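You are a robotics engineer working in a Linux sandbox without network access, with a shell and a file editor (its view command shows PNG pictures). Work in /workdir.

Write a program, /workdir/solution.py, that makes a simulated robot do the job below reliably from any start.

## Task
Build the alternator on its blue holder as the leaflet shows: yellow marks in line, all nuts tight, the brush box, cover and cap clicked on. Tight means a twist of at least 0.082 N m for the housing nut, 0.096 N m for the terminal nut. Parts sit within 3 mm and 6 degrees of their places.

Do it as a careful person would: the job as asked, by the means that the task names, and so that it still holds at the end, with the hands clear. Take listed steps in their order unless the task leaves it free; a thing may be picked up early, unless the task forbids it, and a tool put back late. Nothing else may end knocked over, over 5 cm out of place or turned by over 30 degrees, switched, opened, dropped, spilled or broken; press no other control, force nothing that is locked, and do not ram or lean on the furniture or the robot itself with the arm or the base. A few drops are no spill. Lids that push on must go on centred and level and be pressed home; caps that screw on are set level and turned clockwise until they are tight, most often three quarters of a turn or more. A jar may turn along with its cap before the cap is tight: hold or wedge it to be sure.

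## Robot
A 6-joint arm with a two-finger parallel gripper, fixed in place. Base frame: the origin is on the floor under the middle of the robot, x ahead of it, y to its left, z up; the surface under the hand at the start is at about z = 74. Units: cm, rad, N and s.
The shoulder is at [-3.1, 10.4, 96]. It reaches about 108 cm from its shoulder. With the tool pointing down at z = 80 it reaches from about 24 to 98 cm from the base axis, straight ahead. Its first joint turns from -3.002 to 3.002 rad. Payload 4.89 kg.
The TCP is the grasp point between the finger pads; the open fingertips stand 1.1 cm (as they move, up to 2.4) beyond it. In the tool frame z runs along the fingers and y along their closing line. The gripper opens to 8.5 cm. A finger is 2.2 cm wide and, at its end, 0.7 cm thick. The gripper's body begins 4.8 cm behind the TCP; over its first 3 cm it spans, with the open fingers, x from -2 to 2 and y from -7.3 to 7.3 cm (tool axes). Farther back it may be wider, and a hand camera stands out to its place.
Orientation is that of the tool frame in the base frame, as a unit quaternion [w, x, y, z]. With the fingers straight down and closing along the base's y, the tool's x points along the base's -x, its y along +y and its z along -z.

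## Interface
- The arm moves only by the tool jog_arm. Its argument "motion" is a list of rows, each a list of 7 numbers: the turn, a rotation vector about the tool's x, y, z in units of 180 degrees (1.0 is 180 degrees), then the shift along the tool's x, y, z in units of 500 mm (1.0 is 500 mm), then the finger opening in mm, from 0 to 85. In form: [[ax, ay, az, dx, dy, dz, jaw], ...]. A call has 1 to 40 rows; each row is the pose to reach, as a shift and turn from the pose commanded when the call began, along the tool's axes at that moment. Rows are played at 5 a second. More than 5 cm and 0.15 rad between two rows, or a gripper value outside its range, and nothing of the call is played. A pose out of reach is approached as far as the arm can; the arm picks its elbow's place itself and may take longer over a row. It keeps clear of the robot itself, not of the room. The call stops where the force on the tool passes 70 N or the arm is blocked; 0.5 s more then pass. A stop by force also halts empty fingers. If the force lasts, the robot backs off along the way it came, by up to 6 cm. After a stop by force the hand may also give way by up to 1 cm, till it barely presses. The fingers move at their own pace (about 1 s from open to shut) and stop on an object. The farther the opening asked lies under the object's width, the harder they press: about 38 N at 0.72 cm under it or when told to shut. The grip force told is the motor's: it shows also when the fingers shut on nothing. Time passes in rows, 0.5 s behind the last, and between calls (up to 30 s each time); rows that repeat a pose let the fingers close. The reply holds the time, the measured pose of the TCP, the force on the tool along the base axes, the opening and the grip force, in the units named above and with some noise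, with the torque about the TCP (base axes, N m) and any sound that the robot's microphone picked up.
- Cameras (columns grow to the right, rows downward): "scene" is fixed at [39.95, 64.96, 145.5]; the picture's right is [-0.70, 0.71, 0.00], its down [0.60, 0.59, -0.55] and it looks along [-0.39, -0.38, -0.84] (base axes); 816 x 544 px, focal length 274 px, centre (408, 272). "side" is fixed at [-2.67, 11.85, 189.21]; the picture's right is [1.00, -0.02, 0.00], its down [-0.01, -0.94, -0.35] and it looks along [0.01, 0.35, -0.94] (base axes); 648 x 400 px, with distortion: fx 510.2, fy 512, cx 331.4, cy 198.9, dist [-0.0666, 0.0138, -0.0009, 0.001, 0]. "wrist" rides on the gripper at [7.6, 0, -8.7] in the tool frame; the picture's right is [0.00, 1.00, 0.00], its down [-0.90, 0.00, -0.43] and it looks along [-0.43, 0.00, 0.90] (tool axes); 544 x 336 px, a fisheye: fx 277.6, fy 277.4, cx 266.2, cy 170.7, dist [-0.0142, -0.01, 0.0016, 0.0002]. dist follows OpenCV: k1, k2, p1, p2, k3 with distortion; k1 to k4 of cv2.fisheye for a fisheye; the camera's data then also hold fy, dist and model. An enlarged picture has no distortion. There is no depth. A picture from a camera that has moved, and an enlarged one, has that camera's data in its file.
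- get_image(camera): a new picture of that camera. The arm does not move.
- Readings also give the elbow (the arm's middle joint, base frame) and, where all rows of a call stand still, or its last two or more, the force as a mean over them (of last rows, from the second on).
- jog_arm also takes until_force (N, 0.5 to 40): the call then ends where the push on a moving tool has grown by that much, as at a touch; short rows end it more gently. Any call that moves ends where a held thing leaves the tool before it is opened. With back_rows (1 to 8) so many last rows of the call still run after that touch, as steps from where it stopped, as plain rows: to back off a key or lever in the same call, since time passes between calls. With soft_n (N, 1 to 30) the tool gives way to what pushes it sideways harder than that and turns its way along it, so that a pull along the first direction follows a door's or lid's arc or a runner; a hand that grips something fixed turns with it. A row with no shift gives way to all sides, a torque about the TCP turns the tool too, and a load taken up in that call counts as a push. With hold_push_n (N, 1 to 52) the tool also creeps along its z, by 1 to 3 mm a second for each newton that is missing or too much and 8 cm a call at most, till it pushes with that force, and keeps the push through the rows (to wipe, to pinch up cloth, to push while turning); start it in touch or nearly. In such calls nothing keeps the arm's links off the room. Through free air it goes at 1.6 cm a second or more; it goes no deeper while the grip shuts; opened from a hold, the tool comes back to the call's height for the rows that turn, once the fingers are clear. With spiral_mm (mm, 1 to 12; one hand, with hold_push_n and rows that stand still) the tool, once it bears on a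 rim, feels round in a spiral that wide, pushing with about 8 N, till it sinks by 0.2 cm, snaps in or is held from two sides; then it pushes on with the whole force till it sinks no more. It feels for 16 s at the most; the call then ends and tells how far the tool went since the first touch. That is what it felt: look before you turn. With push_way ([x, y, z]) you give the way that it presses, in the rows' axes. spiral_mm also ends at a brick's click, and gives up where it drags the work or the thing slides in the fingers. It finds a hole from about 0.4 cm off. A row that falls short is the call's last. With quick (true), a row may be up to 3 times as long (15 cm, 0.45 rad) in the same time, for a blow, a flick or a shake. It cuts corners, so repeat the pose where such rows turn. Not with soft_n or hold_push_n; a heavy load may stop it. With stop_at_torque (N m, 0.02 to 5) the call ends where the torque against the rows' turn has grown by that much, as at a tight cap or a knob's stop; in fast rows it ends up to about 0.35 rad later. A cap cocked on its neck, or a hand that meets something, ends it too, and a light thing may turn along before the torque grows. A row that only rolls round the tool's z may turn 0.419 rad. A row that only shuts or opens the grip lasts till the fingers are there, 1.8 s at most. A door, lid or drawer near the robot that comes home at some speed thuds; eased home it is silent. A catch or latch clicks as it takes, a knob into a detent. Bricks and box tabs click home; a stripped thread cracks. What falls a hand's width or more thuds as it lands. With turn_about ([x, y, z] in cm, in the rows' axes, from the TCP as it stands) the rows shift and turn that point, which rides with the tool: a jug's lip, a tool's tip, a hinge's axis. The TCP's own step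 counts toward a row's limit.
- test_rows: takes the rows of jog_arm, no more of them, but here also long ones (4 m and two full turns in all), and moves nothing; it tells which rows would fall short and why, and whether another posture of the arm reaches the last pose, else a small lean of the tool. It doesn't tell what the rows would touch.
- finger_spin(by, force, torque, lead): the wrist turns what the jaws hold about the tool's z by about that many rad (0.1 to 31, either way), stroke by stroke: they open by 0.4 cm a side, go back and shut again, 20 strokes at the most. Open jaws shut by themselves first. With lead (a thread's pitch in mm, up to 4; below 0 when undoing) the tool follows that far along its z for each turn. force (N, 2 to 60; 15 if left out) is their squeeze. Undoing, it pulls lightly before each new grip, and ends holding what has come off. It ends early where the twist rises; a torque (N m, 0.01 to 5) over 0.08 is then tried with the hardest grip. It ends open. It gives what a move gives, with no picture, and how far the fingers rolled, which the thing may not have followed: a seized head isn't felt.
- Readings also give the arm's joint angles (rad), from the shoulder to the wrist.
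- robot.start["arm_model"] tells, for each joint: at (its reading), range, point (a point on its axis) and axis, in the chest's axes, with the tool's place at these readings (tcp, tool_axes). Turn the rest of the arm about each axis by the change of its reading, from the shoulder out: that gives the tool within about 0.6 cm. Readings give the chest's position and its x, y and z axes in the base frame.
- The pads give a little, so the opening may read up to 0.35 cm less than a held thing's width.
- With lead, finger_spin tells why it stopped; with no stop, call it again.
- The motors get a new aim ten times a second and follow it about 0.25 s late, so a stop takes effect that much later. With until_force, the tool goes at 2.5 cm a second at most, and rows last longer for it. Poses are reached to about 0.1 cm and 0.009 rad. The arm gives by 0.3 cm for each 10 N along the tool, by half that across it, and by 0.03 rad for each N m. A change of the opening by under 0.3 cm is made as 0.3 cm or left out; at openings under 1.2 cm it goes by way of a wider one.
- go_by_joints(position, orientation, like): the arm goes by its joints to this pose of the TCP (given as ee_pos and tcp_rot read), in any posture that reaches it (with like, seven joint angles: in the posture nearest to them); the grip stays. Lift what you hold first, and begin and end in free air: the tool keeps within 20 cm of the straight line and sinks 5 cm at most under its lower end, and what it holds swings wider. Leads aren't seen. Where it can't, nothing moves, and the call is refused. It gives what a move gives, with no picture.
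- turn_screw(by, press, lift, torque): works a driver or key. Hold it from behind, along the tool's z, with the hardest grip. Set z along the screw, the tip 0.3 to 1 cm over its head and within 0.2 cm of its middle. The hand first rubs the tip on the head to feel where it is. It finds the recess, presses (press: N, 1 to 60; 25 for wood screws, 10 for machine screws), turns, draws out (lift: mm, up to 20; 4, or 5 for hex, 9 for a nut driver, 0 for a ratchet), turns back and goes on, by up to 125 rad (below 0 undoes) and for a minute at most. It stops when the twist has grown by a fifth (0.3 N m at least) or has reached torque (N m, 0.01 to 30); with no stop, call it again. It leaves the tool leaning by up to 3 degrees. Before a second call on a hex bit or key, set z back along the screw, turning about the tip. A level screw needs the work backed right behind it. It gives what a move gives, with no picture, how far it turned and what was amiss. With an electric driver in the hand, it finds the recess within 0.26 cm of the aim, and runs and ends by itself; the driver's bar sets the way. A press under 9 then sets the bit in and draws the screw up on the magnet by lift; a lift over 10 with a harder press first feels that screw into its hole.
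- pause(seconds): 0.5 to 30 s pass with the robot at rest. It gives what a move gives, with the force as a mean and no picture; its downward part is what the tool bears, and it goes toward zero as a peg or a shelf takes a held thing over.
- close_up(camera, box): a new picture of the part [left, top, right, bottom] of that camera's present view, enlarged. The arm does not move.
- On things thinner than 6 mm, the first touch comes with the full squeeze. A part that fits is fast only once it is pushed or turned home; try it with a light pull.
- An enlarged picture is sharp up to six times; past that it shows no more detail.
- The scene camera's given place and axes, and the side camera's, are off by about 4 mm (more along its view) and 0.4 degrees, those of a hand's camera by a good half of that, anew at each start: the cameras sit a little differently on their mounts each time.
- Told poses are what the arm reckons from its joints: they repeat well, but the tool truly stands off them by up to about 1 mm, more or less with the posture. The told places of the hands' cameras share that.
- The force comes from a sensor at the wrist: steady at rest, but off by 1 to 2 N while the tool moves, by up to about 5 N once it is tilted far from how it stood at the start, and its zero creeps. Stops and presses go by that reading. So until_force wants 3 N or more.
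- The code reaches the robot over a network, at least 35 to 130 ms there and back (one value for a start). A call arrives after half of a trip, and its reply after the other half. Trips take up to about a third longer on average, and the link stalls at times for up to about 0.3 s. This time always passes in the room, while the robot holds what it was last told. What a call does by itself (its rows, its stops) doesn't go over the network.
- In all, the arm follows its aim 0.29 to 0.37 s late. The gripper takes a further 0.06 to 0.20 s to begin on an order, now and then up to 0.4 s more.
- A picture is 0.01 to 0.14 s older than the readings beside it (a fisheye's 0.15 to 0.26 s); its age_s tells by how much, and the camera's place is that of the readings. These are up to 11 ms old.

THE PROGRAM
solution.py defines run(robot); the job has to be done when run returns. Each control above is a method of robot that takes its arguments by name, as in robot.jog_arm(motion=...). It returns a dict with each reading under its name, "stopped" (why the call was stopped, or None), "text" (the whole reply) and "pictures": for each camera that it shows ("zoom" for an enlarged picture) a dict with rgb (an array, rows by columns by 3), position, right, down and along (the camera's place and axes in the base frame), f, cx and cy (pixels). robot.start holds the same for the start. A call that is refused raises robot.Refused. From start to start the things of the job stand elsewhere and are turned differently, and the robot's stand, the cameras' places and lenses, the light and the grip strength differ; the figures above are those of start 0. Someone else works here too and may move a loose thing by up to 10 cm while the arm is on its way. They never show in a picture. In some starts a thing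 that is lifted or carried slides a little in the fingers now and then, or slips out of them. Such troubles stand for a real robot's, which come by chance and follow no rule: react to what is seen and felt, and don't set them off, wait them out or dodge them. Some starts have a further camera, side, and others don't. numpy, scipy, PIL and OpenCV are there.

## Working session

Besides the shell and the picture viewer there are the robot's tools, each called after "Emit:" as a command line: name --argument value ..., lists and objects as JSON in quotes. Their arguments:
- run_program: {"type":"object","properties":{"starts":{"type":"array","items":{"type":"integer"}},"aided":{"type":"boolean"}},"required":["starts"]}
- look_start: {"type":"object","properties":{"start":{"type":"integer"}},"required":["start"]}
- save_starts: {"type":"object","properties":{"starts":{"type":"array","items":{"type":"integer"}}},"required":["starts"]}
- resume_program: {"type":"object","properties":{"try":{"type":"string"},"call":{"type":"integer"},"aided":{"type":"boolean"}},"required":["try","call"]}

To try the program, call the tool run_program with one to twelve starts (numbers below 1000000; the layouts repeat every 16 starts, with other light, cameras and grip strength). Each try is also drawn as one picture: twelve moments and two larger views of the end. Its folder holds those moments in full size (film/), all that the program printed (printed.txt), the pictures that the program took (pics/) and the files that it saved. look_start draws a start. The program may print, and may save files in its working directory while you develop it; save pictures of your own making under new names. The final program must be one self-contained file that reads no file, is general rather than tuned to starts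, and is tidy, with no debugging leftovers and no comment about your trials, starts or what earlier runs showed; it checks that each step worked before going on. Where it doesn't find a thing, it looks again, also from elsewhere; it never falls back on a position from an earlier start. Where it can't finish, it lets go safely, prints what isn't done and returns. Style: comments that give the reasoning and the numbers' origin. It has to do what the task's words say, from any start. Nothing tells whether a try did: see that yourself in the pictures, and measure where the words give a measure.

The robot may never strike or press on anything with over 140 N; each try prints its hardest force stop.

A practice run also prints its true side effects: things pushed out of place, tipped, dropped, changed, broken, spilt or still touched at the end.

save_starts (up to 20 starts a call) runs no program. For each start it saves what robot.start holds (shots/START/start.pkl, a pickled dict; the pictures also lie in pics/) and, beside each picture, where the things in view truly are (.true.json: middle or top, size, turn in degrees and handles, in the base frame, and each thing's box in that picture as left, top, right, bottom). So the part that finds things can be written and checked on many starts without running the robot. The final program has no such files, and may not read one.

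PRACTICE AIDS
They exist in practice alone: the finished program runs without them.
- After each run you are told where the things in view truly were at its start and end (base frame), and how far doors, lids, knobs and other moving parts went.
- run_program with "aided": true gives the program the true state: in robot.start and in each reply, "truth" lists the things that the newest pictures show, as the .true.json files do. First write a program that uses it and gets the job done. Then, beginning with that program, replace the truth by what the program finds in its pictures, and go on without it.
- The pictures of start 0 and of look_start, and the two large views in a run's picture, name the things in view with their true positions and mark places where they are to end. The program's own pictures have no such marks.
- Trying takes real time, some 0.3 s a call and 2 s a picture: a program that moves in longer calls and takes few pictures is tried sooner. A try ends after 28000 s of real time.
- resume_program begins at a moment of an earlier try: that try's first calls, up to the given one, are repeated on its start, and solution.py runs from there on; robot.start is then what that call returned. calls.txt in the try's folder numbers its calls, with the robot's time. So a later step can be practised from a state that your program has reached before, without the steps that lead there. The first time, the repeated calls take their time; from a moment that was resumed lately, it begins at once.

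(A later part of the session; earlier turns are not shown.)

```bash
cd /workdir; cat src/g_hand.py
```

```text
# ------------------------------------------------------------------------------------------
# Handling: taking a part, carrying it and setting it down
# ------------------------------------------------------------------------------------------

class Gone(Trouble):
    """The part is not where it was."""


class Choice:
    """One way to take a part, and the hand's path from there if it has to be stood up."""

    def __init__(self, pose, grip, in_part, lean):
        self.pose = self.frame = pose       # the part's own pose, and the one for which the hand is set
        self.grip, self.lean = grip, lean
        self.hand, self.over = pose @ in_part, pose @ in_part.raised(1.5)
        self.wide = round(grip.width + grip.spare, 1)
        self.tipping = []


class Handler(Scout):
    def __init__(self, robot):
        super().__init__(robot)
        self.grip = self.in_camera = self.held_support = None

    def look_at(self, part, pose, margin):
        return self.eye.look(pose.out(part.shape.middle), part.shape.size + margin)

    def finished(self):
        """The room that the alternator will take up."""
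        return np.vstack([SHAPES[name].columns(self.holder.pose.raised(SEATS[name][0]))
                          for name in ("drive end housing", "slip ring housing", "cover")])

    def room(self, hand, points, columns):
        """How near hand and arm come to anything at a pose; below zero if the arm cannot take it."""
        arm = self.arm
        # With its wrist nearer than 33 cm, the arm comes close to the robot's body.
        cramped = max(0.0, 33 - arm.polar(hand.out([0, 0, -24.2]))[0])
        if not arm.reaches(hand) or cramped > 4:
            return -1.0
        links = arm.links(hand)
        return min(gap(hand.out(points), columns), gap(links, columns), links[:, 2].min() - self.bench - 1.0,
                   1.3 - 0.2 * cramped)

    def tipping(self, shape, choice, columns):
        """The path on which the hand stands a toppled part up, and the room along it."""
        in_part = (choice.pose @ shape.rest).inverse() @ choice.hand
        points = hand_points(choice.wide, 1.5)
        clear = np.where(points[:, 2] < -2, 1.0, 0.15)      # of the bench, for knuckles and fingertips
        options = [(-1.0, [])]
        # The heavy rotor should pivot on its foot; where there is no room for that, the foot is dragged.
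        for drag in (0.0, 0.5, 1.0):
            path = []
            for tilt in np.linspace(shape.tilt, 0.0, 2 + int(shape.tilt / 0.09))[1:]:
                hand = choice.pose @ shape.leaning(tilt) @ in_part
                rise = max(0.25, (self.bench + clear - hand.out(points)[:, 2]).max())
                path.append(hand.shifted(drag * (choice.hand.p - hand.p) * [1, 1, 0] + rise * UP))
            stands = shape.upright.columns(path[-1] @ in_part.inverse())
            # A small part falls by the last rise when it is let go; after more than 1.3 cm it might tumble.
            if rise < 1.3 and gap(np.c_[stands[:, :2], np.full(len(stands), self.bench)], columns) > 0.7:
                options.append((min(self.room(hand, points, columns) for hand in path[::-3]) - 0.2 * drag, path))
        return max(options, key=lambda option: option[0])

    def choices(self, part, seats=None, columns=None):
        """The ways to take a part, best first.  With seats: only those, from above, that can build it in."""
        arm, shape, perched, found = self.arm, part.shape, self.perched(part), []
        if seats and shape.tilt:
            return []
        columns = self.columns(but=part) if columns is None else columns
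        loose = np.vstack([self.others] + [other.columns() for other in self.standing(part) if not other.built])
        grips, leans = part.grips(), (0.0, 0.2, -0.2, 0.4, -0.4, 0.6, -0.6, 0.8, -0.8, 0.95)
        for grip in grips[:1] if seats else grips:
            for yaw, lean in itertools.product(grip.yaws, leans[:1] if seats else leans):
                in_part, points = grip.hand(yaw, lean), hand_points(round(grip.width + grip.spare, 1))
                if perched:     # then other things may also be in the way of the fingers' closing
                    points = np.vstack([points, hand_points(grip.width)])
                # Knuckles and camera must clear the bench.
                if part.in_the_way(grip, in_part.out(points)) or in_part.out(points[points[:, 2] < -2])[:, 2].min() < 1.5:
                    continue
                if seats and not any(arm.reaches(seat @ in_part) and gap((seat @ in_part).out(points), loose) > 0.5
                                     for seat in seats):
                    continue
                for pose, flaw in [(pose, None) for pose in part.alike()] + part.stand_ins() * (not seats and not lean):
                    choice = Choice(pose, grip, in_part, lean)
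                    if flaw is not None:
                        choice.pose = part.pose
                    room = self.room(choice.hand, points, columns) if arm.reaches(choice.hand.raised(8)) else -1.0
                    if room > (0.45 if seats else 0.1):
                        merit = room - 1.2 * abs(lean) - (flaw or 0.0)
                        # A hand that leans towards a toppled part's top leans the other way once that stands.
                        after = abs(shape.tilt - lean * math.cos(yaw))
                        tips = shape.tilt and after < 1.3 and not perched
                        further, path = self.tipping(shape, choice, columns) if tips else (0, [])
                        if further > 0.1:
                            merit, choice.tipping = 3.0 + min(room, further) - 1.2 * max(abs(lean), after), path
                        found.append((merit - 0.1 * abs(arm.roll(choice.hand) - arm.roll(arm.tool)), choice))
        return [choice for _, choice in sorted(found, key=lambda entry: -entry[0])]

    def choose(self, part, seats):
        """The best way that the arm can get to, with the path to where the hand begins to feel its way in."""
        for choice in self.choices(part, seats)[:4 if seats else 12]:
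            stage = self.drawn_back(choice.over, choice.wide)
            self.arm.jaw = choice.wide
            path = self.plan(stage, then=[choice.hand] + choice.tipping)
            if path:
                return choice, path
        return None, None

    def inspect(self, part, hand):
        """Measures a loose part closely, with the hand turned as it will be to take it."""
        arm, shape, foot = self.arm, part.shape, part.pose.p * [1, 1, 0] + self.bench * UP
        arm.jaw = WIDE_OPEN
        # Seen from nearly straight above, an error in height does not shift the part.
        distance = 3.5 + 1.2 * shape.size + shape.height - shape.middle[2]
        turned = arm.rolled(hand.p, math.copysign(2.7, arm.roll(hand)), hand.R[:, 2])
        goals = [self.drawn_back(Pose(part.pose.out(shape.middle), R) @ Pose((-aside, 0, -distance)))
                 for R in (hand.R, turned.R) for aside in (6.5 - 0.5 * shape.size, 1.0, -2.0)]
        near = sorted(goals, key=lambda goal: norm(goal.p - hand.p) > distance + 12)
        if not self.go_to_any(near):
            raise GiveUp(f"the arm cannot get to the {part.name}")
        arm.rest()
        views = [self.look_at(part, part.pose, 1.5)]
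        score, pose = find(shape, views, foot, 1.5)
        note("look", part, pose, views[0], score)  #D
        # Upright, a small part's outline fits by 0.9 or more; the rotor's, with its claws, by about 0.65.
        if part.name in TOPPLED and (shape.tilt or score < (0.56 if part.name == "rotor" else 0.75)):
            # A second view, from a little aside, tells how it lies.
            if self.go_to_any([self.drawn_back(arm.aim @ Pose((0, aside, 0))) for aside in (4.5, -4.5)]):
                arm.rest()
                views.append(self.look_at(part, part.pose, 1.5))
            score, pose, shape = max(((*find(shape, views, foot, 1.5), shape) for shape in postures(part.name)),
                                     key=lambda entry: entry[0])
            note(f"look2_{shape.tilt:.1f}", type("P", (), dict(name=part.name, shape=shape)), pose, views[-1], score)  #D
        if score < 0.5:
            part.missed.append(part.pose.p)
            raise Gone(f"the {part.name} is not where it was")
        part.shape, part.pose = shape, pose

    def take(self, part, seats=None):
        """Takes a part up, and turns it upright if it has toppled.  Returns the way it did, if there was one."""
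        arm = self.arm
        choice, path = self.choose(part, seats)
        perched = self.perched(part)    # then it has just been measured from two sides
        for _ in range(2 * bool(choice and not perched)):
            self.inspect(part, choice.hand)
            choice, path = self.choose(part, seats)
            if not choice or not seats or abs(arm.roll(choice.hand) - arm.roll(arm.tool)) < 0.6:
                break
        if not choice:
            return None
        grip, hand, stage = choice.grip, choice.hand, path[-1]
        arm.follow(path)
        if not (arm.feel(choice.over, 6.0, 0.5) if choice.lean else True) or not arm.feel(hand, 6.0, 0.45):
            arm.move(stage, 1.0)
            raise Trouble(f"the fingers touched something at the {part.name}")
        arm.fingers(grip.width - HARD_GRIP)
        say("gripped", part.name, arm.opening, arm.force, arm.tool.p - hand.p, "lean", choice.lean)  #D
        # The pads give a little; on nothing, the fingers would shut by all that was asked.
        if not -0.4 < arm.opening - grip.width < 0.25 + abs(choice.lean):
            arm.fingers(max(choice.wide, arm.opening + 0.6))
            arm.move(stage, 1.5)
            raise Trouble(f"the fingers did not get the {part.name}")
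        view = self.look_at(part, choice.pose, 0.6)
        slack = (0.04, 0.2, part.shape.on_bench[2] / 2, 0.005, 0.005, 0.05)     # the fingers have centred it
        pose = fit(part.shape, choice.pose, [view], slack, axes=arm.tool.R)
        note("grip", part, pose, view, support(part.shape, pose, view), arm.tool.inverse() @ choice.pose, arm.tool.inverse() @ pose)  #D
        if choice.tipping:
            part.shape, pose = SHAPES[part.name], pose @ part.shape.rest
        self.held, self.grip = part, grip
        self.note_hold(pose, view)
        if perched:
            # It may be cocked on a stud or in a bore, so it is levelled as it begins to rise.
            level = Pose.level(choice.frame.p + (0.8 + part.shape.size * pose.tilt / 2) * UP, choice.frame.yaw)
            arm.follow(arm.line(arm.aim, level @ choice.frame.inverse() @ hand, 0.3, 0.04))
            underside = (arm.aim @ self.in_hand).out(part.shape.underside())
            arm.move(arm.aim.raised(lift_needed(underside, self.columns())), 1.0)
        else:
            arm.follow(choice.tipping or arm.line(arm.aim, choice.over, 0.6) + arm.line(choice.over, stage, 1.5))
        if not self.holding():
            raise Trouble(f"the {part.name} did not come along")
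        return choice

    def holding(self):
        return self.held and self.arm.opening > self.grip.width - 0.5

    def note_hold(self, pose, view):
        self.in_hand, self.in_camera = self.arm.tool.inverse() @ pose, view.camera.inverse() @ pose
        self.held_support = support(self.held.shape, pose, view)

    def check_hand(self):
        """Looks whether the held part has slid, and measures it anew if so."""
        shape, tool = self.held.shape, self.arm.tool
        view = self.look_at(self.held, tool @ self.in_hand, 1.0)
        pose = old = view.camera @ self.in_camera
        score = support(shape, pose, view)
        if score < 0.85 * self.held_support:
            # Between the pads it can only sink, shift along them and swing; a round grip may also turn.
            for swing, sunk in itertools.product((0.0, 0.15, -0.15), np.arange(0.0, 1.7, 0.2)):
                guess = (tool @ Pose(R=turn([0, swing, 0])) @ tool.inverse() @ old).raised(-sunk)
                slid = fit(shape, guess, [view], (0.08, 0.02, 0.2, 0.005, 0.04, 0.04), axes=tool.R)
                if support(shape, slid, view) > score + 0.03:
                    pose, score = slid, support(shape, slid, view)
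        note("hand", self.held, pose, view, score, tool.inverse() @ old, tool.inverse() @ pose)  #D
        if score < 0.6 * self.held_support:
            raise Trouble(f"the {self.held.name} no longer sits as it did in the fingers")
        self.note_hold(pose, view)

    def hand_for(self, seat):
        return seat @ self.in_hand.inverse()

    def depth(self, seat):
        """How far the held part still stands over a seat."""
        return (self.arm.tool @ self.in_hand).p[2] - seat.p[2]

    def let_go(self, spare=None):
        self.held.pose, self.held = self.arm.tool @ self.in_hand, None
        self.arm.fingers(self.grip.width + (spare or self.grip.spare))

    def withdraw(self):
        """Straight up, clear of everything."""
        self.arm.move(self.drawn_back(self.arm.aim.raised(1.5), self.arm.jaw), 1.5)

    def free_places(self, part):
        """Level poses on the bench within easy reach, with room all round, the nearest first."""
        arm = self.arm
        columns = np.vstack([self.columns(but=part), self.finished()])
        spots = self.spots[[42 < arm.polar(spot)[0] < 80 for spot in self.spots]]
        room = (cdist(spots[:, :2], columns[:, :2]) - columns[:, 2]).min(1) - min(part.shape.size, 6.0)
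        here = arm.tool @ self.in_hand
        for k in np.argsort(0.05 * np.linalg.norm(spots - here.p, axis=1) - np.minimum(room, 6.0))[:6]:
            swing = arm.polar(spots[k])[1] - arm.polar(here.p)[1]
            for extra in (0.0, 0.8, -0.8, 1.6, -1.6):
                yield Pose.level([*spots[k, :2], self.bench], here.yaw + swing + extra)

    def stand(self, place):
        """Lowers the held part on to the bench beneath it and lets go.  Tells whether it got there."""
        arm, part = self.arm, self.held
        arm.rest()
        with contextlib.suppress(Trouble):
            self.check_hand()
        hand = self.hand_for(place)
        arm.move(hand.raised(1.6), 0.7)
        arm.feel(hand.raised(-0.5), 4.0, 0.2)
        say("set down", part.name, place.p, self.depth(place))  #D
        if self.depth(place) > 1.4:
            arm.move(hand.raised(4.0), 1.0)
            return False
        self.let_go()
        part.pose = Pose.level([*part.pose.p[:2], self.bench], part.pose.yaw)
        self.withdraw()
        return True

    def set_down(self, seats=None):
        """Sets the held part down in a free place where it can be stood up, or taken for those seats."""
        part = self.held
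        for place in self.free_places(part):
            hand, part.pose = self.hand_for(place), place
            if self.room(hand.raised(1.0), hand_points(round(self.arm.opening + 1.5, 1)), self.columns()) < 0.5:
                continue
            if part.shape.tilt and not any(choice.tipping for choice in self.choices(part)):
                continue
            if seats and not part.shape.tilt and not self.choices(part, seats):
                continue
            if self.go_to_any([hand.raised(3.0)]) and self.stand(place):
                return
        raise GiveUp(f"there is no place to set the {part.name} down")

    def shift(self, part, seats):
        """Stands a toppled part up, or brings a part from an awkward place to a free one."""
        choice = self.take(part)
        if not choice:
            raise GiveUp(f"the fingers cannot get at the {part.name}")
        here = self.arm.tool @ self.in_hand
        if not (choice.tipping and self.stand(Pose.level([*here.p[:2], self.bench], here.yaw))):
            self.set_down(seats)
```

```bash
cd /workdir; cat src/h_job.py
```

```text
# ------------------------------------------------------------------------------------------
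# The job
# ------------------------------------------------------------------------------------------

SEATED = 0.22           # of the 3 mm that a part may be off
PITCH = 0.125
FLAT = PI / 3           # from one flat of a nut to the next
STUD_TIP = Shape(0.06, 0).ring(0.2, 0.0).wall(0.283, -1.2, -0.2).solid(0.283, -1.5, -0.1)
STUD_TOP, TERMINAL_TOP = 13.4, 18.47
NUT_PLAY = 0.8          # the fingers open this much wider than a nut, to pass its corners
TIGHT = {"housing nut": 0.082, "terminal nut": 0.096}       # N m, as the task asks
TWIST_MARGIN = 0.07     # a reading errs by 0.012 N m, and the thread's own friction is 0.01
SNUG = 0.09             # while the hand rolls, the reading's noise reaches 0.05


class Builder(Handler):
    def __init__(self, robot):
        super().__init__(robot)
        self.stack = None       # the frame in which the seats lie

    def part(self, name):
        """The loose part of that name that is nearest to the hand."""
        loose = [part for part in self.parts if part.name == name and not part.built]
        return min(loose, key=lambda part: norm(part.pose.p - self.arm.tool.p) if part.pose else math.inf)

    def seats(self, name, at=None):
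        height, place, yaws, _ = SEATS[name]
        at = place if at is None else at
        if yaws is None:
            # A nut is set on with the hand as far back as it may roll, for a long first stroke.
            p = self.stack.out([*at, height])
            return [Pose.level(p, hand_yaw(self.arm.rolled(p, self.sweep(at)[0])) - PI / 2)]
        return [self.stack @ Pose.level((*at, height), yaw) for yaw in yaws]

    def sweep(self, at):
        """How far the hand may roll either way at a nut."""
        way = TERMINAL - at
        if not 0.1 < norm(way) < 4.0:
            return -2.65, 2.65
        # Beside the terminal stud, only the hand's narrow side clears it, and by 30 degrees at most.
        p, yaw = self.stack.out([*at, 15.0]), self.stack.yaw + math.atan2(way[1], way[0])
        middle = min((self.arm.roll(hand_pose(p, yaw + flip)) for flip in (0, PI)), key=abs)
        return middle - FLAT / 2, middle + FLAT / 2

    def hemmed_in(self, part, seats):
        """Whether a part stands where the alternator will, or so near that it could not be taken then."""
        finished, own = self.finished(), part.columns()
        near = (cdist(own[:, :2], finished[:, :2]) - own[:, 2:3] - finished[:, 2]).min()
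        # The hand that puts in the first parts needs 5 cm beside the housing, below the rotor's top.
        return near < (5.0 if SHAPES[part.name].height > 8 else 1.0) or near < 20 and not self.choices(
            part, seats, np.vstack([self.columns(but=part), finished]))

    def make_room(self):
        """Moves the parts aside that are hemmed in.  One that has toppled is first stood up."""
        for name in list(SEATS)[1:]:
            seats = self.seats(name, STUDS[0] if name == "housing nut" else None)
            for part in 2 * [part for part in self.standing() if part.name == name]:
                if self.hemmed_in(part, seats):
                    say("make room", name)  #D
                    self.persist(part, functools.partial(self.shift, part, seats))

    def persist(self, part, step):
        """Does a step, and after a trouble sorts things out and does it again."""
        for _ in range(6):
            try:
                if not part.pose:
                    self.search_for(part)
                return step()
            except Trouble as trouble:
                print(f"Trying again: {trouble}.")
                self.recover(part, trouble)
        raise GiveUp(f"the {part.name} would not go in")

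    def recover(self, part, trouble):
        arm = self.arm
        arm.rest(1.0)
        if self.holding():
            self.put_back()
        elif self.held:
            self.let_go()
            self.withdraw()
            self.search_for(part)
        else:
            arm.fingers(max(arm.jaw, arm.opening + NUT_PLAY * part.built))
            self.withdraw()
            if isinstance(trouble, Gone) or part.pose and self.perched(part) and not part.built:
                self.search_for(part)

    def put_back(self):
        """Draws the held part off the stack, if it is there, and stands it on the bench."""
        arm = self.arm
        if norm((arm.tool.p - self.holder.pose.p)[:2]) < 7:
            height, _, _, above = SEATS[self.held.name]
            arm.move(arm.aim.raised(max(0.0, above - self.depth(self.holder.pose.raised(height)))), 1.0)
        self.set_down()

    def fetch(self, part, seats):
        """Takes a part so that it can be built in.  If need be, it is first moved or stood up."""
        for _ in range(4):
            if self.take(part, seats):
                return
            self.shift(part, seats)
        raise GiveUp(f"the fingers cannot get at the {part.name}")

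    def bring(self, part, seats):
        """Fetches a part and holds it over the handiest of its like seats."""
        arm, above = self.arm, SEATS[part.name][3]
        arm.snapped = False
        self.fetch(part, seats)
        loose = np.vstack([self.others] + [other.columns() for other in self.standing() if not other.built])

        def merit(seat):
            hand = self.hand_for(seat)
            return (arm.reaches(hand), min(gap(hand.out(hand_points(round(arm.opening + 1.5, 1))), loose), 1.5)
                    - 0.1 * abs(arm.roll(hand) - arm.roll(arm.tool)))

        seat = max(seats, key=merit)
        self.go(self.hand_for(seat).raised(above + 1.0))
        arm.rest()
        self.check_hand()
        arm.move(self.hand_for(seat).raised(above), 0.5)
        return seat

    def sight(self, seat, at, height):
        """Shifts a seat by as much as the stud under the held part stands off its place."""
        tip = Pose(self.stack.out([*at, height]))
        view = self.eye.look(tip.p - 0.5 * UP, 1.5)
        seen = fit(STUD_TIP, tip, [view], (0.15, 0.15, 0.01, 0, 0, 0))
        note("stud", type("P", (), dict(name="stud", shape=STUD_TIP)), seen, view, support(STUD_TIP, seen, view), tip, seen)  #D
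        if support(STUD_TIP, seen, view) > 0.5 and norm(seen.p - tip.p) < 0.3:
            seat = seat.shifted((seen.p - tip.p) * [1, 1, 0])
        self.arm.move(self.hand_for(seat).raised(height - self.stack.into(seat.p)[2] + 0.5), 0.5)
        return seat

    def lower(self, seat, short=0.0):
        """Lowers the held part until it rests, at most `short` over the seat."""
        arm = self.arm
        arm.feel(self.hand_for(seat).raised(-0.4), 6.0, 0.3)
        st(self, "lowered", seat)  #D
        if self.depth(seat) > short + SEATED:
            with contextlib.suppress(Trouble):      # it may be home, and only have slid in the fingers
                self.check_hand()
        if self.depth(seat) > short + SEATED:
            arm.press(10.0, spiral_mm=3)
            st(self, "spiral", seat)  #D
            arm.feel(arm.aim.raised(-self.depth(seat) - 0.4), 6.0, 0.3)
            st(self, "lowered", seat)  #D
        if self.depth(seat) > short + SEATED:
            raise Trouble(f"the {self.held.name} stopped {self.depth(seat):.1f} cm short of its seat")

    def push(self, part, seat, force):
        """Presses on the part's middle with the shut fingers.  Tells how far it then stood over its seat."""
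        arm = self.arm
        top = max(z for x, y, _, z in part.shape.bulk if x == y == 0)
        hand = Pose(seat.p + (top + tip_reach(0)) * UP, hand_pose(seat.p, hand_yaw(arm.tool)).R)
        arm.move(hand.raised(2.0), 1.0)
        arm.fingers(0.0)
        arm.feel(hand.raised(-0.4), 4.0, 0.2)
        arm.press(force, 8)
        st(self, "pushed"); say("   over seat", arm.tool.p[2] - hand.p[2], arm.heard)  #D
        over = arm.tool.p[2] - hand.p[2]
        arm.move(hand.raised(2.0), 1.0)
        return over

    def measure(self, part, seat):
        """Looks at a part on the stack from two places.  Tells how well its outline then fits."""
        arm, views = self.arm, []
        self.withdraw()
        arm.jaw = WIDE_OPEN
        hand = hand_pose(seat.p + (part.shape.height + 4.5 + 1.2 * part.shape.size) * UP, hand_yaw(arm.tool))
        for back in (3, -5):
            self.go(self.drawn_back(hand.shifted(back * hand.R[:, 0])))
            arm.rest()
            views.append(self.look_at(part, seat, 1.2))
        # A fit that begins at the seat could latch on to the wrong edges of a part that stands high.
        poses = [fit(part.shape, seat.raised(high), views, (0.1, 0.1, 0.3, 0.02, 0.02, 0.03)) for high in (0, 0.3, 0.6, 0.9)]
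        scores = [mean_support(part.shape, pose, views) for pose in poses]
        best = int(np.argmax(np.array(scores) + [0.05, 0, 0, 0]))
        pose = part.pose = poses[best]
        for k, view in enumerate(views): note(f"ver{k}", part, pose, view, support(part.shape, pose, view), quiet=True)  #D
        say("CONFIRM", part.name, self.holder.pose.into(pose.p), "off", pose.p - seat.p, f"tilt {pose.tilt:.3f} yaw {wrap(pose.yaw - seat.yaw):.3f} sup", np.array(scores))  #D
        return scores[best]

    def confirm(self, part, seat):
        """Checks that a part sits within the 3 mm and 6 degrees allowed."""
        score, pose = self.measure(part, seat), part.pose
        off = pose.p - seat.p
        if score < 0.25 or norm(off[:2]) > 0.3 or abs(off[2]) > 0.33 or norm(rotvec(pose.R @ seat.R.T)) > 0.1:
            raise Trouble(f"the {part.name} does not sit right")
        part.built = True

    def set_in(self, part, short=0.0):
        """Brings a part to rest at most `short` over its seat.  One that has fallen in by itself stays there."""
        seats, grip = self.seats(part.name), GRIPS[part.name][0]
        homes = [seat for seat in seats if norm((part.pose.p - seat.p)[:2]) < 0.25
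                 and -0.3 < part.pose.p[2] - seat.p[2] < short + SEATED and part.pose.tilt + part.shape.tilt < 0.08
                 and (not part.shape.period or abs(wrap(part.pose.yaw - seat.yaw)) < 0.1)]
        for seat in homes:
            if self.go_to_any([self.drawn_back(seat @ grip.hand(yaw)) for yaw in grip.yaws]):
                return seat
        seat = self.bring(part, seats)
        if part.name in ("rectifier", "bush", "cap"):
            seat = self.sight(seat, TERMINAL, TERMINAL_TOP)
        self.lower(seat, short)
        return seat

    def lay(self, part):
        """A part that goes in by its weight."""
        # The outer finger meets the housing's rim just before the stator is home.
        seat = self.set_in(part, 0.25 * (part.name == "stator"))
        if self.held:
            self.let_go()
        self.confirm(part, seat)
        if part.name == "slip ring housing":
            # It has a millimetre of play on the studs, and carries all that follows.
            self.stack = Pose.level([*part.pose.p[:2], self.bench], part.pose.yaw)

    def sink(self, part):
        """The large bearing: the fingers meet its seat's rim 0.75 cm before it is home."""
        seat = self.set_in(part, 0.75)
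        if self.held:
            self.let_go(0.6)
        if self.push(part, seat, 15.0) > SEATED:
            part.pose = seat.raised(1.0)
            raise Trouble(f"the {part.name} is cocked in its seat")
        self.confirm(part, seat)

    def click(self, part):
        """A part that snaps on."""
        arm = self.arm
        seat = self.set_in(part, 0.5)
        if self.held:
            arm.press(20.0, 8)
            st(self, "pressed", seat)  #D
            arm.move(arm.aim.raised(0.03 * arm.force[2]))
            self.let_go(0.8)
        for force in (35.0, 50.0):      # the cover takes about 28 N
            if not arm.snapped:
                self.push(part, seat, force)
        if not arm.snapped:
            raise Trouble(f"the {part.name} did not click")
        self.confirm(part, seat)

    def nut_hand(self, nut):
        """The hand on two of a nut's flats, rolled back as far as it may be."""
        grip = GRIPS[nut.name][0]
        hand = Pose.level(nut.pose.p, nut.pose.yaw) @ grip.hand(grip.yaws[0])
        low = self.sweep(nut.stud)[0] - 0.1
        return self.arm.rolled(hand.p, low + (self.arm.roll(hand) - low) % FLAT)

    def get_onto(self, nut):
        """Lowers the open fingers round a nut on its stud."""
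        hand = self.nut_hand(nut)
        self.arm.jaw = GRIPS[nut.name][0].width + NUT_PLAY
        self.go(self.drawn_back(hand, self.arm.jaw))
        if not self.arm.feel(hand, 6.0, 0.45):
            raise Trouble(f"the fingers touched something at the {nut.name}")

    def regrip(self, nut):
        width = GRIPS[nut.name][0].width
        if not self.arm.regrip(self.nut_hand(nut), width + NUT_PLAY, width - HARD_GRIP) or self.arm.opening < width - 0.4:
            raise Trouble(f"the fingers lost the {nut.name}")

    def turn_nut(self, nut, angle, **how):
        """One stroke, of that angle at most.  Tells whether it went all the way."""
        arm = self.arm
        start = arm.roll(arm.tool)
        through = arm.stroke(min(angle, self.sweep(nut.stud)[1] - arm.roll(arm.aim)), **how)
        z = nut.pose.p[2] - PITCH * (arm.roll(arm.tool) - start) / (2 * PI)
        nut.pose = Pose.level([*nut.pose.p[:2], max(z, self.bench + SEATS[nut.name][0])], hand_yaw(arm.tool) - PI / 2)
        say(f"  stroke {arm.roll(arm.tool) - start:.2f} z {z - self.bench:.3f} w {arm.opening} F", arm.force, "T", arm.torque[2], arm.stopped[:40], arm.heard)  #D
        return through

    def start_nut(self, nut, stud):
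        """Sets a nut on a stud and gives it a first turn, with a light push so that the thread takes."""
        top = TERMINAL_TOP if nut.name == "terminal nut" else STUD_TOP
        seat = self.sight(self.bring(nut, self.seats(nut.name, stud)), stud, top)
        # It slips over the stud's point and rests on the thread, 0.65 cm below the tip.
        self.lower(seat, top - 0.6 - SEATS[nut.name][0])
        nut.pose, nut.stud, nut.built, self.held = seat.raised(self.depth(seat)), stud, True, None
        self.turn_nut(nut, 2 * PI, hold_push_n=4.0)

    def run_down(self, nut):
        """Turns a nut until it bears on its seat."""
        arm, floor = self.arm, self.bench + SEATS[nut.name][0]
        if norm(arm.tool.p - self.nut_hand(nut).p) > 0.6:
            self.get_onto(nut)
        low, high = self.sweep(nut.stud)
        turns, bears = (nut.pose.p[2] - floor) / PITCH + 2, False
        for _ in range(math.ceil(turns * 2 * PI / (high - low))):
            self.regrip(nut)
            bears = not self.turn_nut(nut, 2 * PI, stop_at_torque=SNUG) and nut.pose.p[2] < floor + 0.2
            if bears:
                break
        if not self.leave_nut(nut) or not bears:
            raise Trouble(f"the {nut.name} is not down yet")

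    def leave_nut(self, nut):
        """Lets go of a nut and measures it.  Tells whether it is down on its seat."""
        axis, floor = nut.pose.p[:2], self.bench + SEATS[nut.name][0]
        self.arm.fingers(GRIPS[nut.name][0].width + NUT_PLAY)
        self.measure(nut, nut.pose)
        # The stud, as the nut was set on it, tells the axis better than these pictures do.
        nut.pose = Pose.level([*axis, max(floor, nut.pose.p[2] - 0.04)], nut.pose.yaw)
        return nut.pose.p[2] < floor + SEATED

    def tighten(self, nut):
        """Turns a nut on in small steps, until it stands the twist that makes it tight.  Tells how far it went."""
        arm, width, wanted = self.arm, GRIPS[nut.name][0].width, TIGHT[nut.name] + TWIST_MARGIN
        self.get_onto(nut)
        zero = 0.0
        for _ in range(3):
            arm.rest()
            zero += arm.torque[2] / 3
        arm.fingers(width - HARD_GRIP)
        twists, turned = [0.0], 0.0
        while turned < 2 * PI:
            if arm.roll(arm.aim) > self.sweep(nut.stud)[1] - 0.05:
                self.regrip(nut)
            # On a nut that stands fast the twist grows by up to 0.8 N m a radian, so no step overshoots.
            step = max(0.05, 1.2 * (wanted - twists[-1]))
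            self.turn_nut(nut, step)
            twists.append(arm.torque[2] - zero)
            turned += step
            # Where the flats have prised the fingers this far apart, they are about to slip over the corners.
            if min(twists[-2:]) > wanted or arm.opening > 1.1 * width and twists[-1] > wanted - TWIST_MARGIN / 2:
                say("tight", nut.name, zero, np.array(twists), turned)  #D
                nut.tight = True
                break
        if not self.leave_nut(nut) or not nut.tight:
            nut.tight = False
            raise Trouble(f"the {nut.name} is not tight yet")
        return turned

    def fasten(self, name, studs):
        """All the nuts of a kind are run down before any is made tight."""
        nuts = []
        for stud in studs:
            nut = self.part(name)
            self.persist(nut, functools.partial(self.start_nut, nut, stud))
            self.persist(nut, functools.partial(self.run_down, nut))
            nuts.append(nut)
            checkpoint(self, name)  #D
        # A nut that still goes a good way draws the housing down, and may slacken those before it.
        for _ in range(3):
            turned = [self.persist(nut, functools.partial(self.tighten, nut)) for nut in nuts]
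            if max(turned[1:], default=0.0) < 0.8:
                break

    def build(self):
        try:
            self.survey()
        except Trouble as trouble:
            print(f"Looking again: {trouble}.")
            self.withdraw()
            self.survey()
        self.stack, self.holder.built = self.holder.pose, True
        checkpoint(self, "survey")  #D
        self.make_room()
        self.assemble(SEATS)

    def assemble(self, names):
        for name in names:
            if name == "housing nut":
                self.fasten(name, [STUDS[k] for k in (0, 2, 1, 3)])     # crosswise
            elif name == "terminal nut":
                self.fasten(name, [TERMINAL])
            else:
                step = {"large bearing": self.sink, "brush box": self.click, "cover": self.click,
                        "cap": self.click}.get(name, self.lay)
                part = self.part(name)
                self.persist(part, functools.partial(step, part))
            print(f"Done: {name}.")
            checkpoint(self, name)  #D

    def undone(self):
        return [part.name + (" (not tight)" if part.built else "") for part in self.parts
                if not part.built or part.name in TIGHT and not part.tight]

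    def leave(self):
        """Sets down what the hand still holds, and takes the hand clear."""
        with contextlib.suppress(Trouble, GiveUp, self.robot.Refused):
            if self.held:
                self.put_back()
        with contextlib.suppress(Trouble, self.robot.Refused):
            if not self.held:
                self.arm.fingers(max(self.arm.jaw, self.arm.opening + 0.6))
            self.withdraw()
            self.arm.move(self.arm.aim.raised(5.0))


def run(robot):
    robot = Spy(robot)  #D
    builder = Builder(robot)
    try:
        builder.build()
        print("The alternator is built.")
    except (Trouble, GiveUp, robot.Refused) as reason:
        print(f"Stopped, as {reason}.  Not done: {', '.join(builder.undone())}.")
    builder.leave()
```

```bash
cd /workdir; ls runs | grep 038; for d in runs/038_*; do echo == $d; ls $d | head -8; wc -l $d/printed.txt $d/calls.txt; tail -2 $d/calls.txt | cut -c1-200; grep -E "^(Done|Trying|Stopped|The alt|DROP)" $d/printed.txt | cut -c1-110 | tail -22; done; cat dev/dbg.py | head -80; du -sh runs; df -h . | tail -1
```

```text
038_start48
038_start49
038_start55
038_start59
== runs/038_start48
calls.txt
film
film.png
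p0180_0.pk
p0180_1.pk
p0216_0.pk
p0216_1.pk
p0287_0.pk
   80 runs/038_start48/printed.txt
  367 runs/038_start48/calls.txt
  447 total
366 636.2 s jog_arm
367 637.2 s jog_arm
Done: drive end housing.
Done: large bearing.
Done: stator.
Done: rotor.
Trying again: dropped on purpose.
Trying again: dropped on purpose.
Trying again: dropped on purpose.
Stopped, as the slip ring housing was not found.
== runs/038_start49
calls.txt
film
film.png
p0254_0.pk
p0254_1.pk
p0292_0.pk
p0292_1.pk
p0336_0.pk
   93 runs/038_start49/printed.txt
  405 runs/038_start49/calls.txt
  498 total
404 723.0 s jog_arm
405 724.1 s jog_arm
Trying again: the rotor is not where it was.
Done: drive end housing.
Done: large bearing.
Done: stator.
Done: rotor.
Trying again: dropped on purpose.
Done: small bearing.
Trying again: dropped on purpose.
Trying again: dropped on purpose.
Stopped, as the slip ring housing was not found.
== runs/038_start55
p0096_0.pk
p0096_1.pk
p0155_0.pk
p0155_1.pk
p0287_0.pk
p0287_1.pk
p0354_0.pk
p0354_1.pk
  181 runs/038_start55/printed.txt
  181 total
Done: drive end housing.
Trying again: the arm did not get through: stopped in row 6: the held thing left the tool; the commanded pose 
Done: stator.
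Trying again: the fingers did not get the rotor.
Trying again: the rotor is not where it was.
Done: rotor.
Trying again: dropped on purpose.
Done: small bearing.
Trying again: dropped on purpose.
Done: sleeve.
Trying again: the arm did not get through: stopped in row 6: the held thing left the tool; the commanded pose 
Done: slip ring housing.
Trying again: dropped on purpose.
Trying again: dropped on purpose.
Done: housing nut.
Trying again: dropped on purpose.
Trying again: dropped on purpose.
Trying again: dropped on purpose.
== runs/038_start59
p0192_0.pk
p0192_1.pk
p0236_0.pk
p0236_1.pk
p0428_0.pk
p0428_1.pk
p0482_0.pk
p0482_1.pk
  237 runs/038_start59/printed.txt
  237 total
Done: large bearing.
Done: stator.
Done: rotor.
Trying again: dropped on purpose.
Done: small bearing.
Trying again: dropped on purpose.
Trying again: the sleeve stopped 0.7 cm short of its seat.
Trying again: the sleeve stopped 0.7 cm short of its seat.
Trying again: the sleeve stopped 0.7 cm short of its seat.
Trying again: the sleeve stopped 0.7 cm short of its seat.
Trying again: the sleeve stopped 0.7 cm short of its seat.
Trying again: dropped on purpose.
Done: slip ring housing.
Trying again: dropped on purpose.
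Trying again: dropped on purpose.
Done: housing nut.
Trying again: dropped on purpose.
Trying again: the regulator stopped 1.2 cm short of its seat.
Done: regulator.
Trying again: dropped on purpose.
Done: rectifier.
Trying again: dropped on purpose.
import pickle, base64, zlib, time
np.set_printoptions(suppress=True, precision=3, linewidth=160)
CALLS = [0]
T = [0.0]
def say(*a):
    print(f"[{CALLS[0]} {T[0]:.0f}s]", *[round(x, 3) if isinstance(x, float) else x for x in a])
def note(tag, part, pose, view, score, a=None, b=None, quiet=False):
    extra = ""
    if a is not None:
        extra = f"d={b.p - a.p} r={rotvec(b.R @ a.R.T)}"
    if not quiet: say(tag, part.name, pose.p, round(pose.yaw, 3), f"tilt {pose.tilt:.3f} sup {score:.2f}", extra)
    im = view.rgb.copy()
    pts, _, _ = visible_edges(part.shape, pose, view)
    for u in view.project(pts):
        cv2.circle(im, (int(round(u[0] * 8)), int(round(u[1] * 8))), 8, (0, 255, 0), -1, cv2.LINE_AA, 3)
    name = f"v{CALLS[0]:04d}_{tag}_{part.name.replace(' ', '')}"
    cv2.imwrite(name + ".jpg", im[::-1, ::-1, ::-1])
    dump(name, view, pose=(pose.p, pose.R), part=part.name)
def dump(name, view, **kw):
    pickle.dump(dict(jpg=cv2.imencode(".png", view.rgb)[1], f=view.f, centre=view.centre, told=(view.told.p, view.told.R), camera=(view.camera.p, view.camera.R),
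                     tool=view.tool and (view.tool.p, view.tool.R), opening=view.opening, **kw), open(name + ".pk", "wb"))
def snap(w, tag, point, radius):
    v = w.eye.look(point, radius); cv2.imwrite(f"v{CALLS[0]:04d}_{tag}.jpg", v.rgb[::-1, ::-1, ::-1]); dump(f"v{CALLS[0]:04d}_{tag}", v); return v
class Spy:
    def __init__(self, robot):
        self._r, self.start, self.Refused = robot, robot.start, robot.Refused
    def __getattr__(self, name):
        f = getattr(self._r, name)
        def call(**kw):
            r = f(**kw); CALLS[0] += 1; T[0] = r.get("time", T[0]); self.last = r
            with open("trace.pk", "ab") as h: pickle.dump((CALLS[0], name, kw, {k: v for k, v in r.items() if k not in ("pictures", "truth")}), h)
            for line in r["text"].split("\n"):
                if "sound" in line.lower() or "hear" in line.lower(): say("SOUND", line)
            return r
        return call
def flat(o):
    if isinstance(o, Pose): return ("Pose", o.p.tolist(), o.R.tolist())
    if isinstance(o, np.ndarray): return ("arr", o.tolist(), o.shape)
    if isinstance(o, dict): return {k: flat(v) for k, v in o.items()}
    if isinstance(o, (list, tuple)): return [flat(v) for v in o]
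    if isinstance(o, np.floating): return float(o)
    return o
def unflat(o):
    if isinstance(o, tuple) and o and o[0] == "Pose": return Pose(o[1], o[2])
    if isinstance(o, tuple) and o and o[0] == "arr": return np.array(o[1]).reshape(o[2])
    if isinstance(o, dict): return {k: unflat(v) for k, v in o.items()}
    if isinstance(o, list): return [unflat(v) for v in o]
    return o
def checkpoint(w, tag):
    w.arm.rest()
    skip = ("robot", "rng", "arm", "eye", "parts", "holder", "held", "shape", "grip")
    own = lambda o: flat({k: v for k, v in vars(o).items() if k not in skip})
    state = dict(w=own(w), arm=own(w.arm), eye=own(w.eye), parts=[own(p) for p in w.parts], calls=CALLS[0], holder=own(w.holder),
                 held=w.parts.index(w.held) if w.held else None, grip=GRIPS[w.held.name].index(w.grip) if w.held else None)
    open(f"state_{CALLS[0]:04d}_{tag.replace(' ', '')}.txt", "w").write(repr(state))
def restore(cls, robot, state):
    state = unflat(state)
    w = cls.__new__(cls); w.__dict__.update(state["w"]); w.robot = robot
    w.arm = Arm.__new__(Arm); w.arm.__dict__.update(state["arm"]); w.arm.robot = robot
    w.eye = Eye.__new__(Eye); w.eye.__dict__.update(state["eye"]); w.eye.robot = robot; w.eye.arm = w.arm
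    def make(d):
        p = Part(d["name"]); p.__dict__.update(d); return p
    w.parts = [make(d) for d in state["parts"]]
    w.holder = w.parts.pop(state["holder"]) if isinstance(state["holder"], int) else make(state["holder"])
    w.held = None if state["held"] is None else w.parts[state["held"]]
    w.grip = w.held and GRIPS[w.held.name][state["grip"]]
    CALLS[0] = state["calls"]; w.arm.snapped = False; w.arm.read(robot.start)
    return w
def st(w, tag, seat=None):
    a = w.arm
    say(tag, "depth %.3f" % w.depth(seat) if seat and w.held else "", "tips %.3f" % (a.tool.p[2] - tip_reach(a.opening) - w.bench), "F", a.force, "T", a.torque, "w", a.opening, a.stopped[:30], a.heard)
def B(w, name): return next(p for p in w.parts if p.name == name and p.built)
def true_of(robot, name):
    t = robot.get_image(camera="wrist").get("truth")
    t = t["things"] if isinstance(t, dict) else t
    return [(x["centre"], x.get("turn")) for x in t or [] if name in x["name"]]


4.0G	runs
/dev/vda        252G  5.5G   76G   7% /wc: runs/038_start55/calls.txt: No such file or directory
tail: cannot open 'runs/038_start55/calls.txt' for reading: No such file or directory
wc: runs/038_start59/calls.txt: No such file or directory
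tail: cannot open 'runs/038_start59/calls.txt' for reading: No such file or directory
```

```bash
cd /workdir; for s in 55 59; do echo == $s; tail -32 runs/038_start$s/printed.txt | cut -c1-170; ls -lt --time-style=full-iso runs/038_start$s | head -4 | cut -c30-; ls -ltr --time-style=full-iso runs/038_start$s | head -3 | cut -c30-; done
```

```text
== 55
[565 1067s] look regulator [84.464 24.562 74.169] 2.48 tilt 0.000 sup 0.95 
[568 1074s] gripped regulator 1.4 [ 0.08 -0.45  0.74] [-0.024 -0.002  0.002] lean 0.0
[569 1074s] grip regulator [84.422 24.564 74.149] -0.658 tilt 0.002 sup 0.93 d=[ 0.035 -0.024  0.02 ] r=[ 0.     0.002 -0.004]
[571 1080s] DROP regulator off 1.0 height 8.153
[575 1084s] TRUE [([0.3, -2.4, 13.0], 180)]
Trying again: dropped on purpose.
[585 1100s] perch0 regulator [54.538 43.493 87.27 ] 2.909 tilt 0.015 sup 0.52 
[591 1140s] perchclose0 regulator [54.547 43.473 87.291] 2.908 tilt 0.018 sup 0.54 
[595 1147s] search regulator 0.0 None
[603 1154s] search regulator 0.0 None
[620 1172s] search regulator 0.0 None
[638 1193s] search regulator 0.0 None
[644 1207s] perch0 regulator [54.552 43.487 87.286] 2.912 tilt 0.015 sup 0.54 
[650 1247s] perchclose0 regulator [54.548 43.495 87.28 ] 2.91 tilt 0.023 sup 0.54 
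[650 1247s] FAILED regulator the regulator was not found
[656 1255s] look rectifier [72.898 39.54  74.13 ] 2.665 tilt 0.000 sup 0.95 
[659 1263s] gripped rectifier 1.68 [ 0.29 -0.71  1.54] [ 0.013  0.022 -0.023] lean 0.0
[660 1263s] grip rectifier [72.91  39.561 74.124] 2.673 tilt 0.001 sup 0.86 d=[0.011 0.021 0.006] r=[ 0.     0.001 -0.008]
[662 1271s] DROP rectifier off 2.0 height 9.901
[666 1275s] TRUE [([-0.7, 3.4, 13.8], 11)]
Trying again: dropped on purpose.
[676 1291s] perch0 rectifier [56.952 47.434 87.183] -0.688 tilt 0.197 sup 0.87 
[682 1332s] perchclose0 rectifier [56.957 47.459 87.109] -0.687 tilt 0.192 sup 0.89 
[682 1332s] FAILED rectifier the fingers cannot get at the rectifier
[688 1342s] look brush box [61.955  0.589 74.114] 1.404 tilt 0.000 sup 0.92 
[691 1349s] gripped brush box 3.68 [ 0.21 -0.74  1.13] [ 0.015 -0.012 -0.034] lean 0.0
[692 1349s] grip brush box [61.922  0.583 74.078] 1.395 tilt 0.002 sup 0.88 d=[0.012 0.032 0.036] r=[ 0.    -0.002  0.01 ]
[694 1356s] DROP brush box off 5.0 height 7.152
[695 1358s] SOUND heard: thud
[698 1361s] TRUE [([-22.2, -34.0, 0.9], 0)]
Trying again: dropped on purpose.
[708 1377s] perch0 brush box [60.629 34.008 74.94 ] -2.489 tilt 0.567 sup 0.44 

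13 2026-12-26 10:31:11.104854977 +0000 v0708_perch1_brushbox.pk
45 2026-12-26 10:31:11.094088240 +0000 v0708_perch1_brushbox.jpg
26 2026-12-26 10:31:11.091881548 +0000 v0708_perch0_brushbox.pk

69 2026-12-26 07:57:33.629713930 +0000 solution.py
21 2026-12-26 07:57:40.988563953 +0000 v0003_holder_holder.jpg
== 59
[725 1245s] look regulator [ 48.474 -19.453  74.053] 1.309 tilt 0.000 sup 0.94 
[729 1252s] gripped regulator 1.4 [0.69 0.55 1.11] [-0.004 -0.017 -0.031] lean 0.0
[730 1252s] grip regulator [ 48.482 -19.419  74.01 ] -1.843 tilt 0.001 sup 0.83 d=[ 0.036 -0.     0.043] r=[-0.     0.001  0.011]
[735 1258s] hand regulator [58.112 -7.562 88.898] -1.581 tilt 0.004 sup 0.79 d=[0. 0. 0.] r=[0. 0. 0.]
[737 1261s] lowered depth 0.051 tips 12.305 F [0.4 0.6 1.1] T [-0.06  0.05  0.01] w 1.4 stopped in row 8: the force on 
[745 1271s] CONFIRM regulator [ 0.019 -3.568 12.02 ] off [ 0.076  0.067 -0.004] tilt 0.016 yaw 0.016 sup [0.809 0.577 0.496 0.392]
Done: regulator.
[749 1276s] look rectifier [ 70.538 -32.81   74.03 ] 0.141 tilt 0.000 sup 0.96 
[752 1284s] gripped rectifier 1.68 [0.35 0.6  1.22] [-0.039  0.003 -0.022] lean 0.0
[753 1284s] grip rectifier [ 70.55  -32.791  74.028] 0.14 tilt 0.003 sup 0.90 d=[0.017 0.015 0.001] r=[0.002 0.001 0.001]
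[755 1290s] DROP rectifier off 3.5 height 9.163
[759 1294s] TRUE [([29.2, 1.0, 1.0], 0)]
Trying again: dropped on purpose.
[769 1311s] perch0 rectifier [57.429 -8.807 74.293] -1.448 tilt 0.482 sup 0.26 
[776 1347s] search rectifier 0.0 None
[784 1356s] search rectifier 0.0 None
[811 1382s] search rectifier 0.0 (array([ 61.204, -36.948,  74.038]), -1.4422239773304506)
[816 1388s] look rectifier [ 61.286 -36.831  73.998] -1.441 tilt 0.000 sup 0.91 
[819 1396s] gripped rectifier 1.68 [0.92 0.4  0.84] [ 0.035 -0.017  0.089] lean 0.0
[820 1396s] grip rectifier [ 61.314 -36.864  73.987] -1.441 tilt 0.002 sup 0.89 d=[-0.002 -0.043  0.011] r=[0.    0.002 0.   ]
[824 1402s] hand rectifier [61.7   -7.545 95.272] -1.574 tilt 0.001 sup 0.83 d=[0. 0. 0.] r=[0. 0. 0.]
[826 1404s] stud stud [ 60.399 -10.794  92.507] -0.0 tilt 0.000 sup 0.79 d=[0.066 0.11  0.   ] r=[ 0.  0. -0.]
[828 1411s] lowered depth 0.040 tips 13.311 F [0.9 0.6 0.8] T [-0.11  0.04  0.  ] w 1.68 stopped in row 25: the force o 
[836 1420s] CONFIRM rectifier [-0.027  0.046 12.012] off [-0.016 -0.003 -0.019] tilt 0.003 yaw 0.002 sup [0.761 0.752 0.325 0.228]
Done: rectifier.
[840 1427s] look brush box [ 63.374 -48.516  74.025] -1.264 tilt 0.000 sup 0.84 
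[843 1435s] gripped brush box 3.69 [0.9  0.34 1.16] [ 0.023 -0.03   0.005] lean 0.0
[844 1435s] grip brush box [ 63.418 -48.495  73.98 ] -1.275 tilt 0.002 sup 0.90 d=[0.007 0.048 0.046] r=[-0.    -0.001  0.012]
[846 1441s] DROP brush box off 5.0 height 7.213
[850 1444s] TRUE [([22.6, -22.1, 0.9], 180)]
Trying again: dropped on purpose.
[860 1460s] perch0 brush box [ 61.611 -14.654  78.915] -2.587 tilt 0.256 sup 0.47 

41 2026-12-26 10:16:37.009722226 +0000 v0860_perch1_brushbox.pk
22 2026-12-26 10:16:36.997281317 +0000 v0860_perch1_brushbox.jpg
53 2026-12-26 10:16:36.994378685 +0000 v0860_perch0_brushbox.pk

69 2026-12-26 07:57:35.406738811 +0000 solution.py
44 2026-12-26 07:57:42.365185658 +0000 v0002_holder_holder.jpg
```

```bash
cd /workdir; for s in 55 59; do echo == $s; ls -ltr --time-style=+%H:%M:%S runs/038_start$s | awk '{print $6,$7}' | grep -E "\.pk|txt" | awk '{split($1,a,":"); t=a[1]*3600+a[2]*60+a[3]; if (t-p>90) print prev, " -> ", $0, t-p; p=t; prev=$0}'; ls -ltr --time-style=+%H:%M:%S runs/038_start$s | tail -12 | awk '{print $6,$7}'; done; dmesg 2>/dev/null | tail -8
```

```text
== 55
  ->  07:57:40 v0003_holder_holder.pk 28660
07:59:52 p0096_1.pk  ->  08:02:52 v0096_perch0_largebearing.pk 180
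08:03:59 p0155_1.pk  ->  08:06:11 v0155_perch0_largebearing.pk 132
08:10:01 p0354_1.pk  ->  08:12:46 v0354_perch0_sleeve.pk 165
08:13:53 p0403_1.pk  ->  08:15:32 v0403_perch0_slipringhousing.pk 99
08:17:40 p0525_1.pk  ->  08:43:55 v0525_perch0_housingnut.pk 1575
08:45:04 p0585_1.pk  ->  09:05:03 v0585_perch0_regulator.pk 1199
09:06:08 p0644_1.pk  ->  09:25:39 v0644_perch0_regulator.pk 1171
09:26:27 p0676_1.pk  ->  09:28:53 v0676_perch0_rectifier.pk 146
09:29:38 p0708_1.pk  ->  10:31:11 printed.txt 3693
09:29:21 v0692_grip_brushbox.jpg
09:29:21 v0692_grip_brushbox.pk
09:29:30 state_0699_dropbrushbox.txt
09:29:38 pics
09:29:38 trace.pk
09:29:38 p0708_0.pk
09:29:38 p0708_1.pk
10:31:11 printed.txt
10:31:11 v0708_perch0_brushbox.jpg
10:31:11 v0708_perch0_brushbox.pk
10:31:11 v0708_perch1_brushbox.jpg
10:31:11 v0708_perch1_brushbox.pk
== 59
  ->  07:57:42 v0002_holder_holder.pk 28662
08:02:43 p0236_1.pk  ->  08:04:32 v0236_perch0_sleeve.pk 109
08:10:36 p0428_1.pk  ->  08:12:47 v0428_perch0_slipringhousing.pk 131
08:15:55 p0559_1.pk  ->  08:39:33 v0559_perch0_housingnut.pk 1418
08:41:18 p0682_1.pk  ->  08:56:18 v0682_perch0_regulator.pk 900
08:58:06 p0769_1.pk  ->  09:14:36 v0769_perch0_rectifier.pk 990
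09:16:15 p0860_1.pk  ->  10:16:36 printed.txt 3621
09:15:58 v0844_grip_brushbox.jpg
09:15:58 v0844_grip_brushbox.pk
09:16:07 state_0851_dropbrushbox.txt
09:16:14 pics
09:16:14 trace.pk
09:16:15 p0860_0.pk
09:16:15 p0860_1.pk
10:16:36 printed.txt
10:16:36 v0860_perch0_brushbox.jpg
10:16:36 v0860_perch0_brushbox.pk
10:16:36 v0860_perch1_brushbox.jpg
10:16:37 v0860_perch1_brushbox.pk
```

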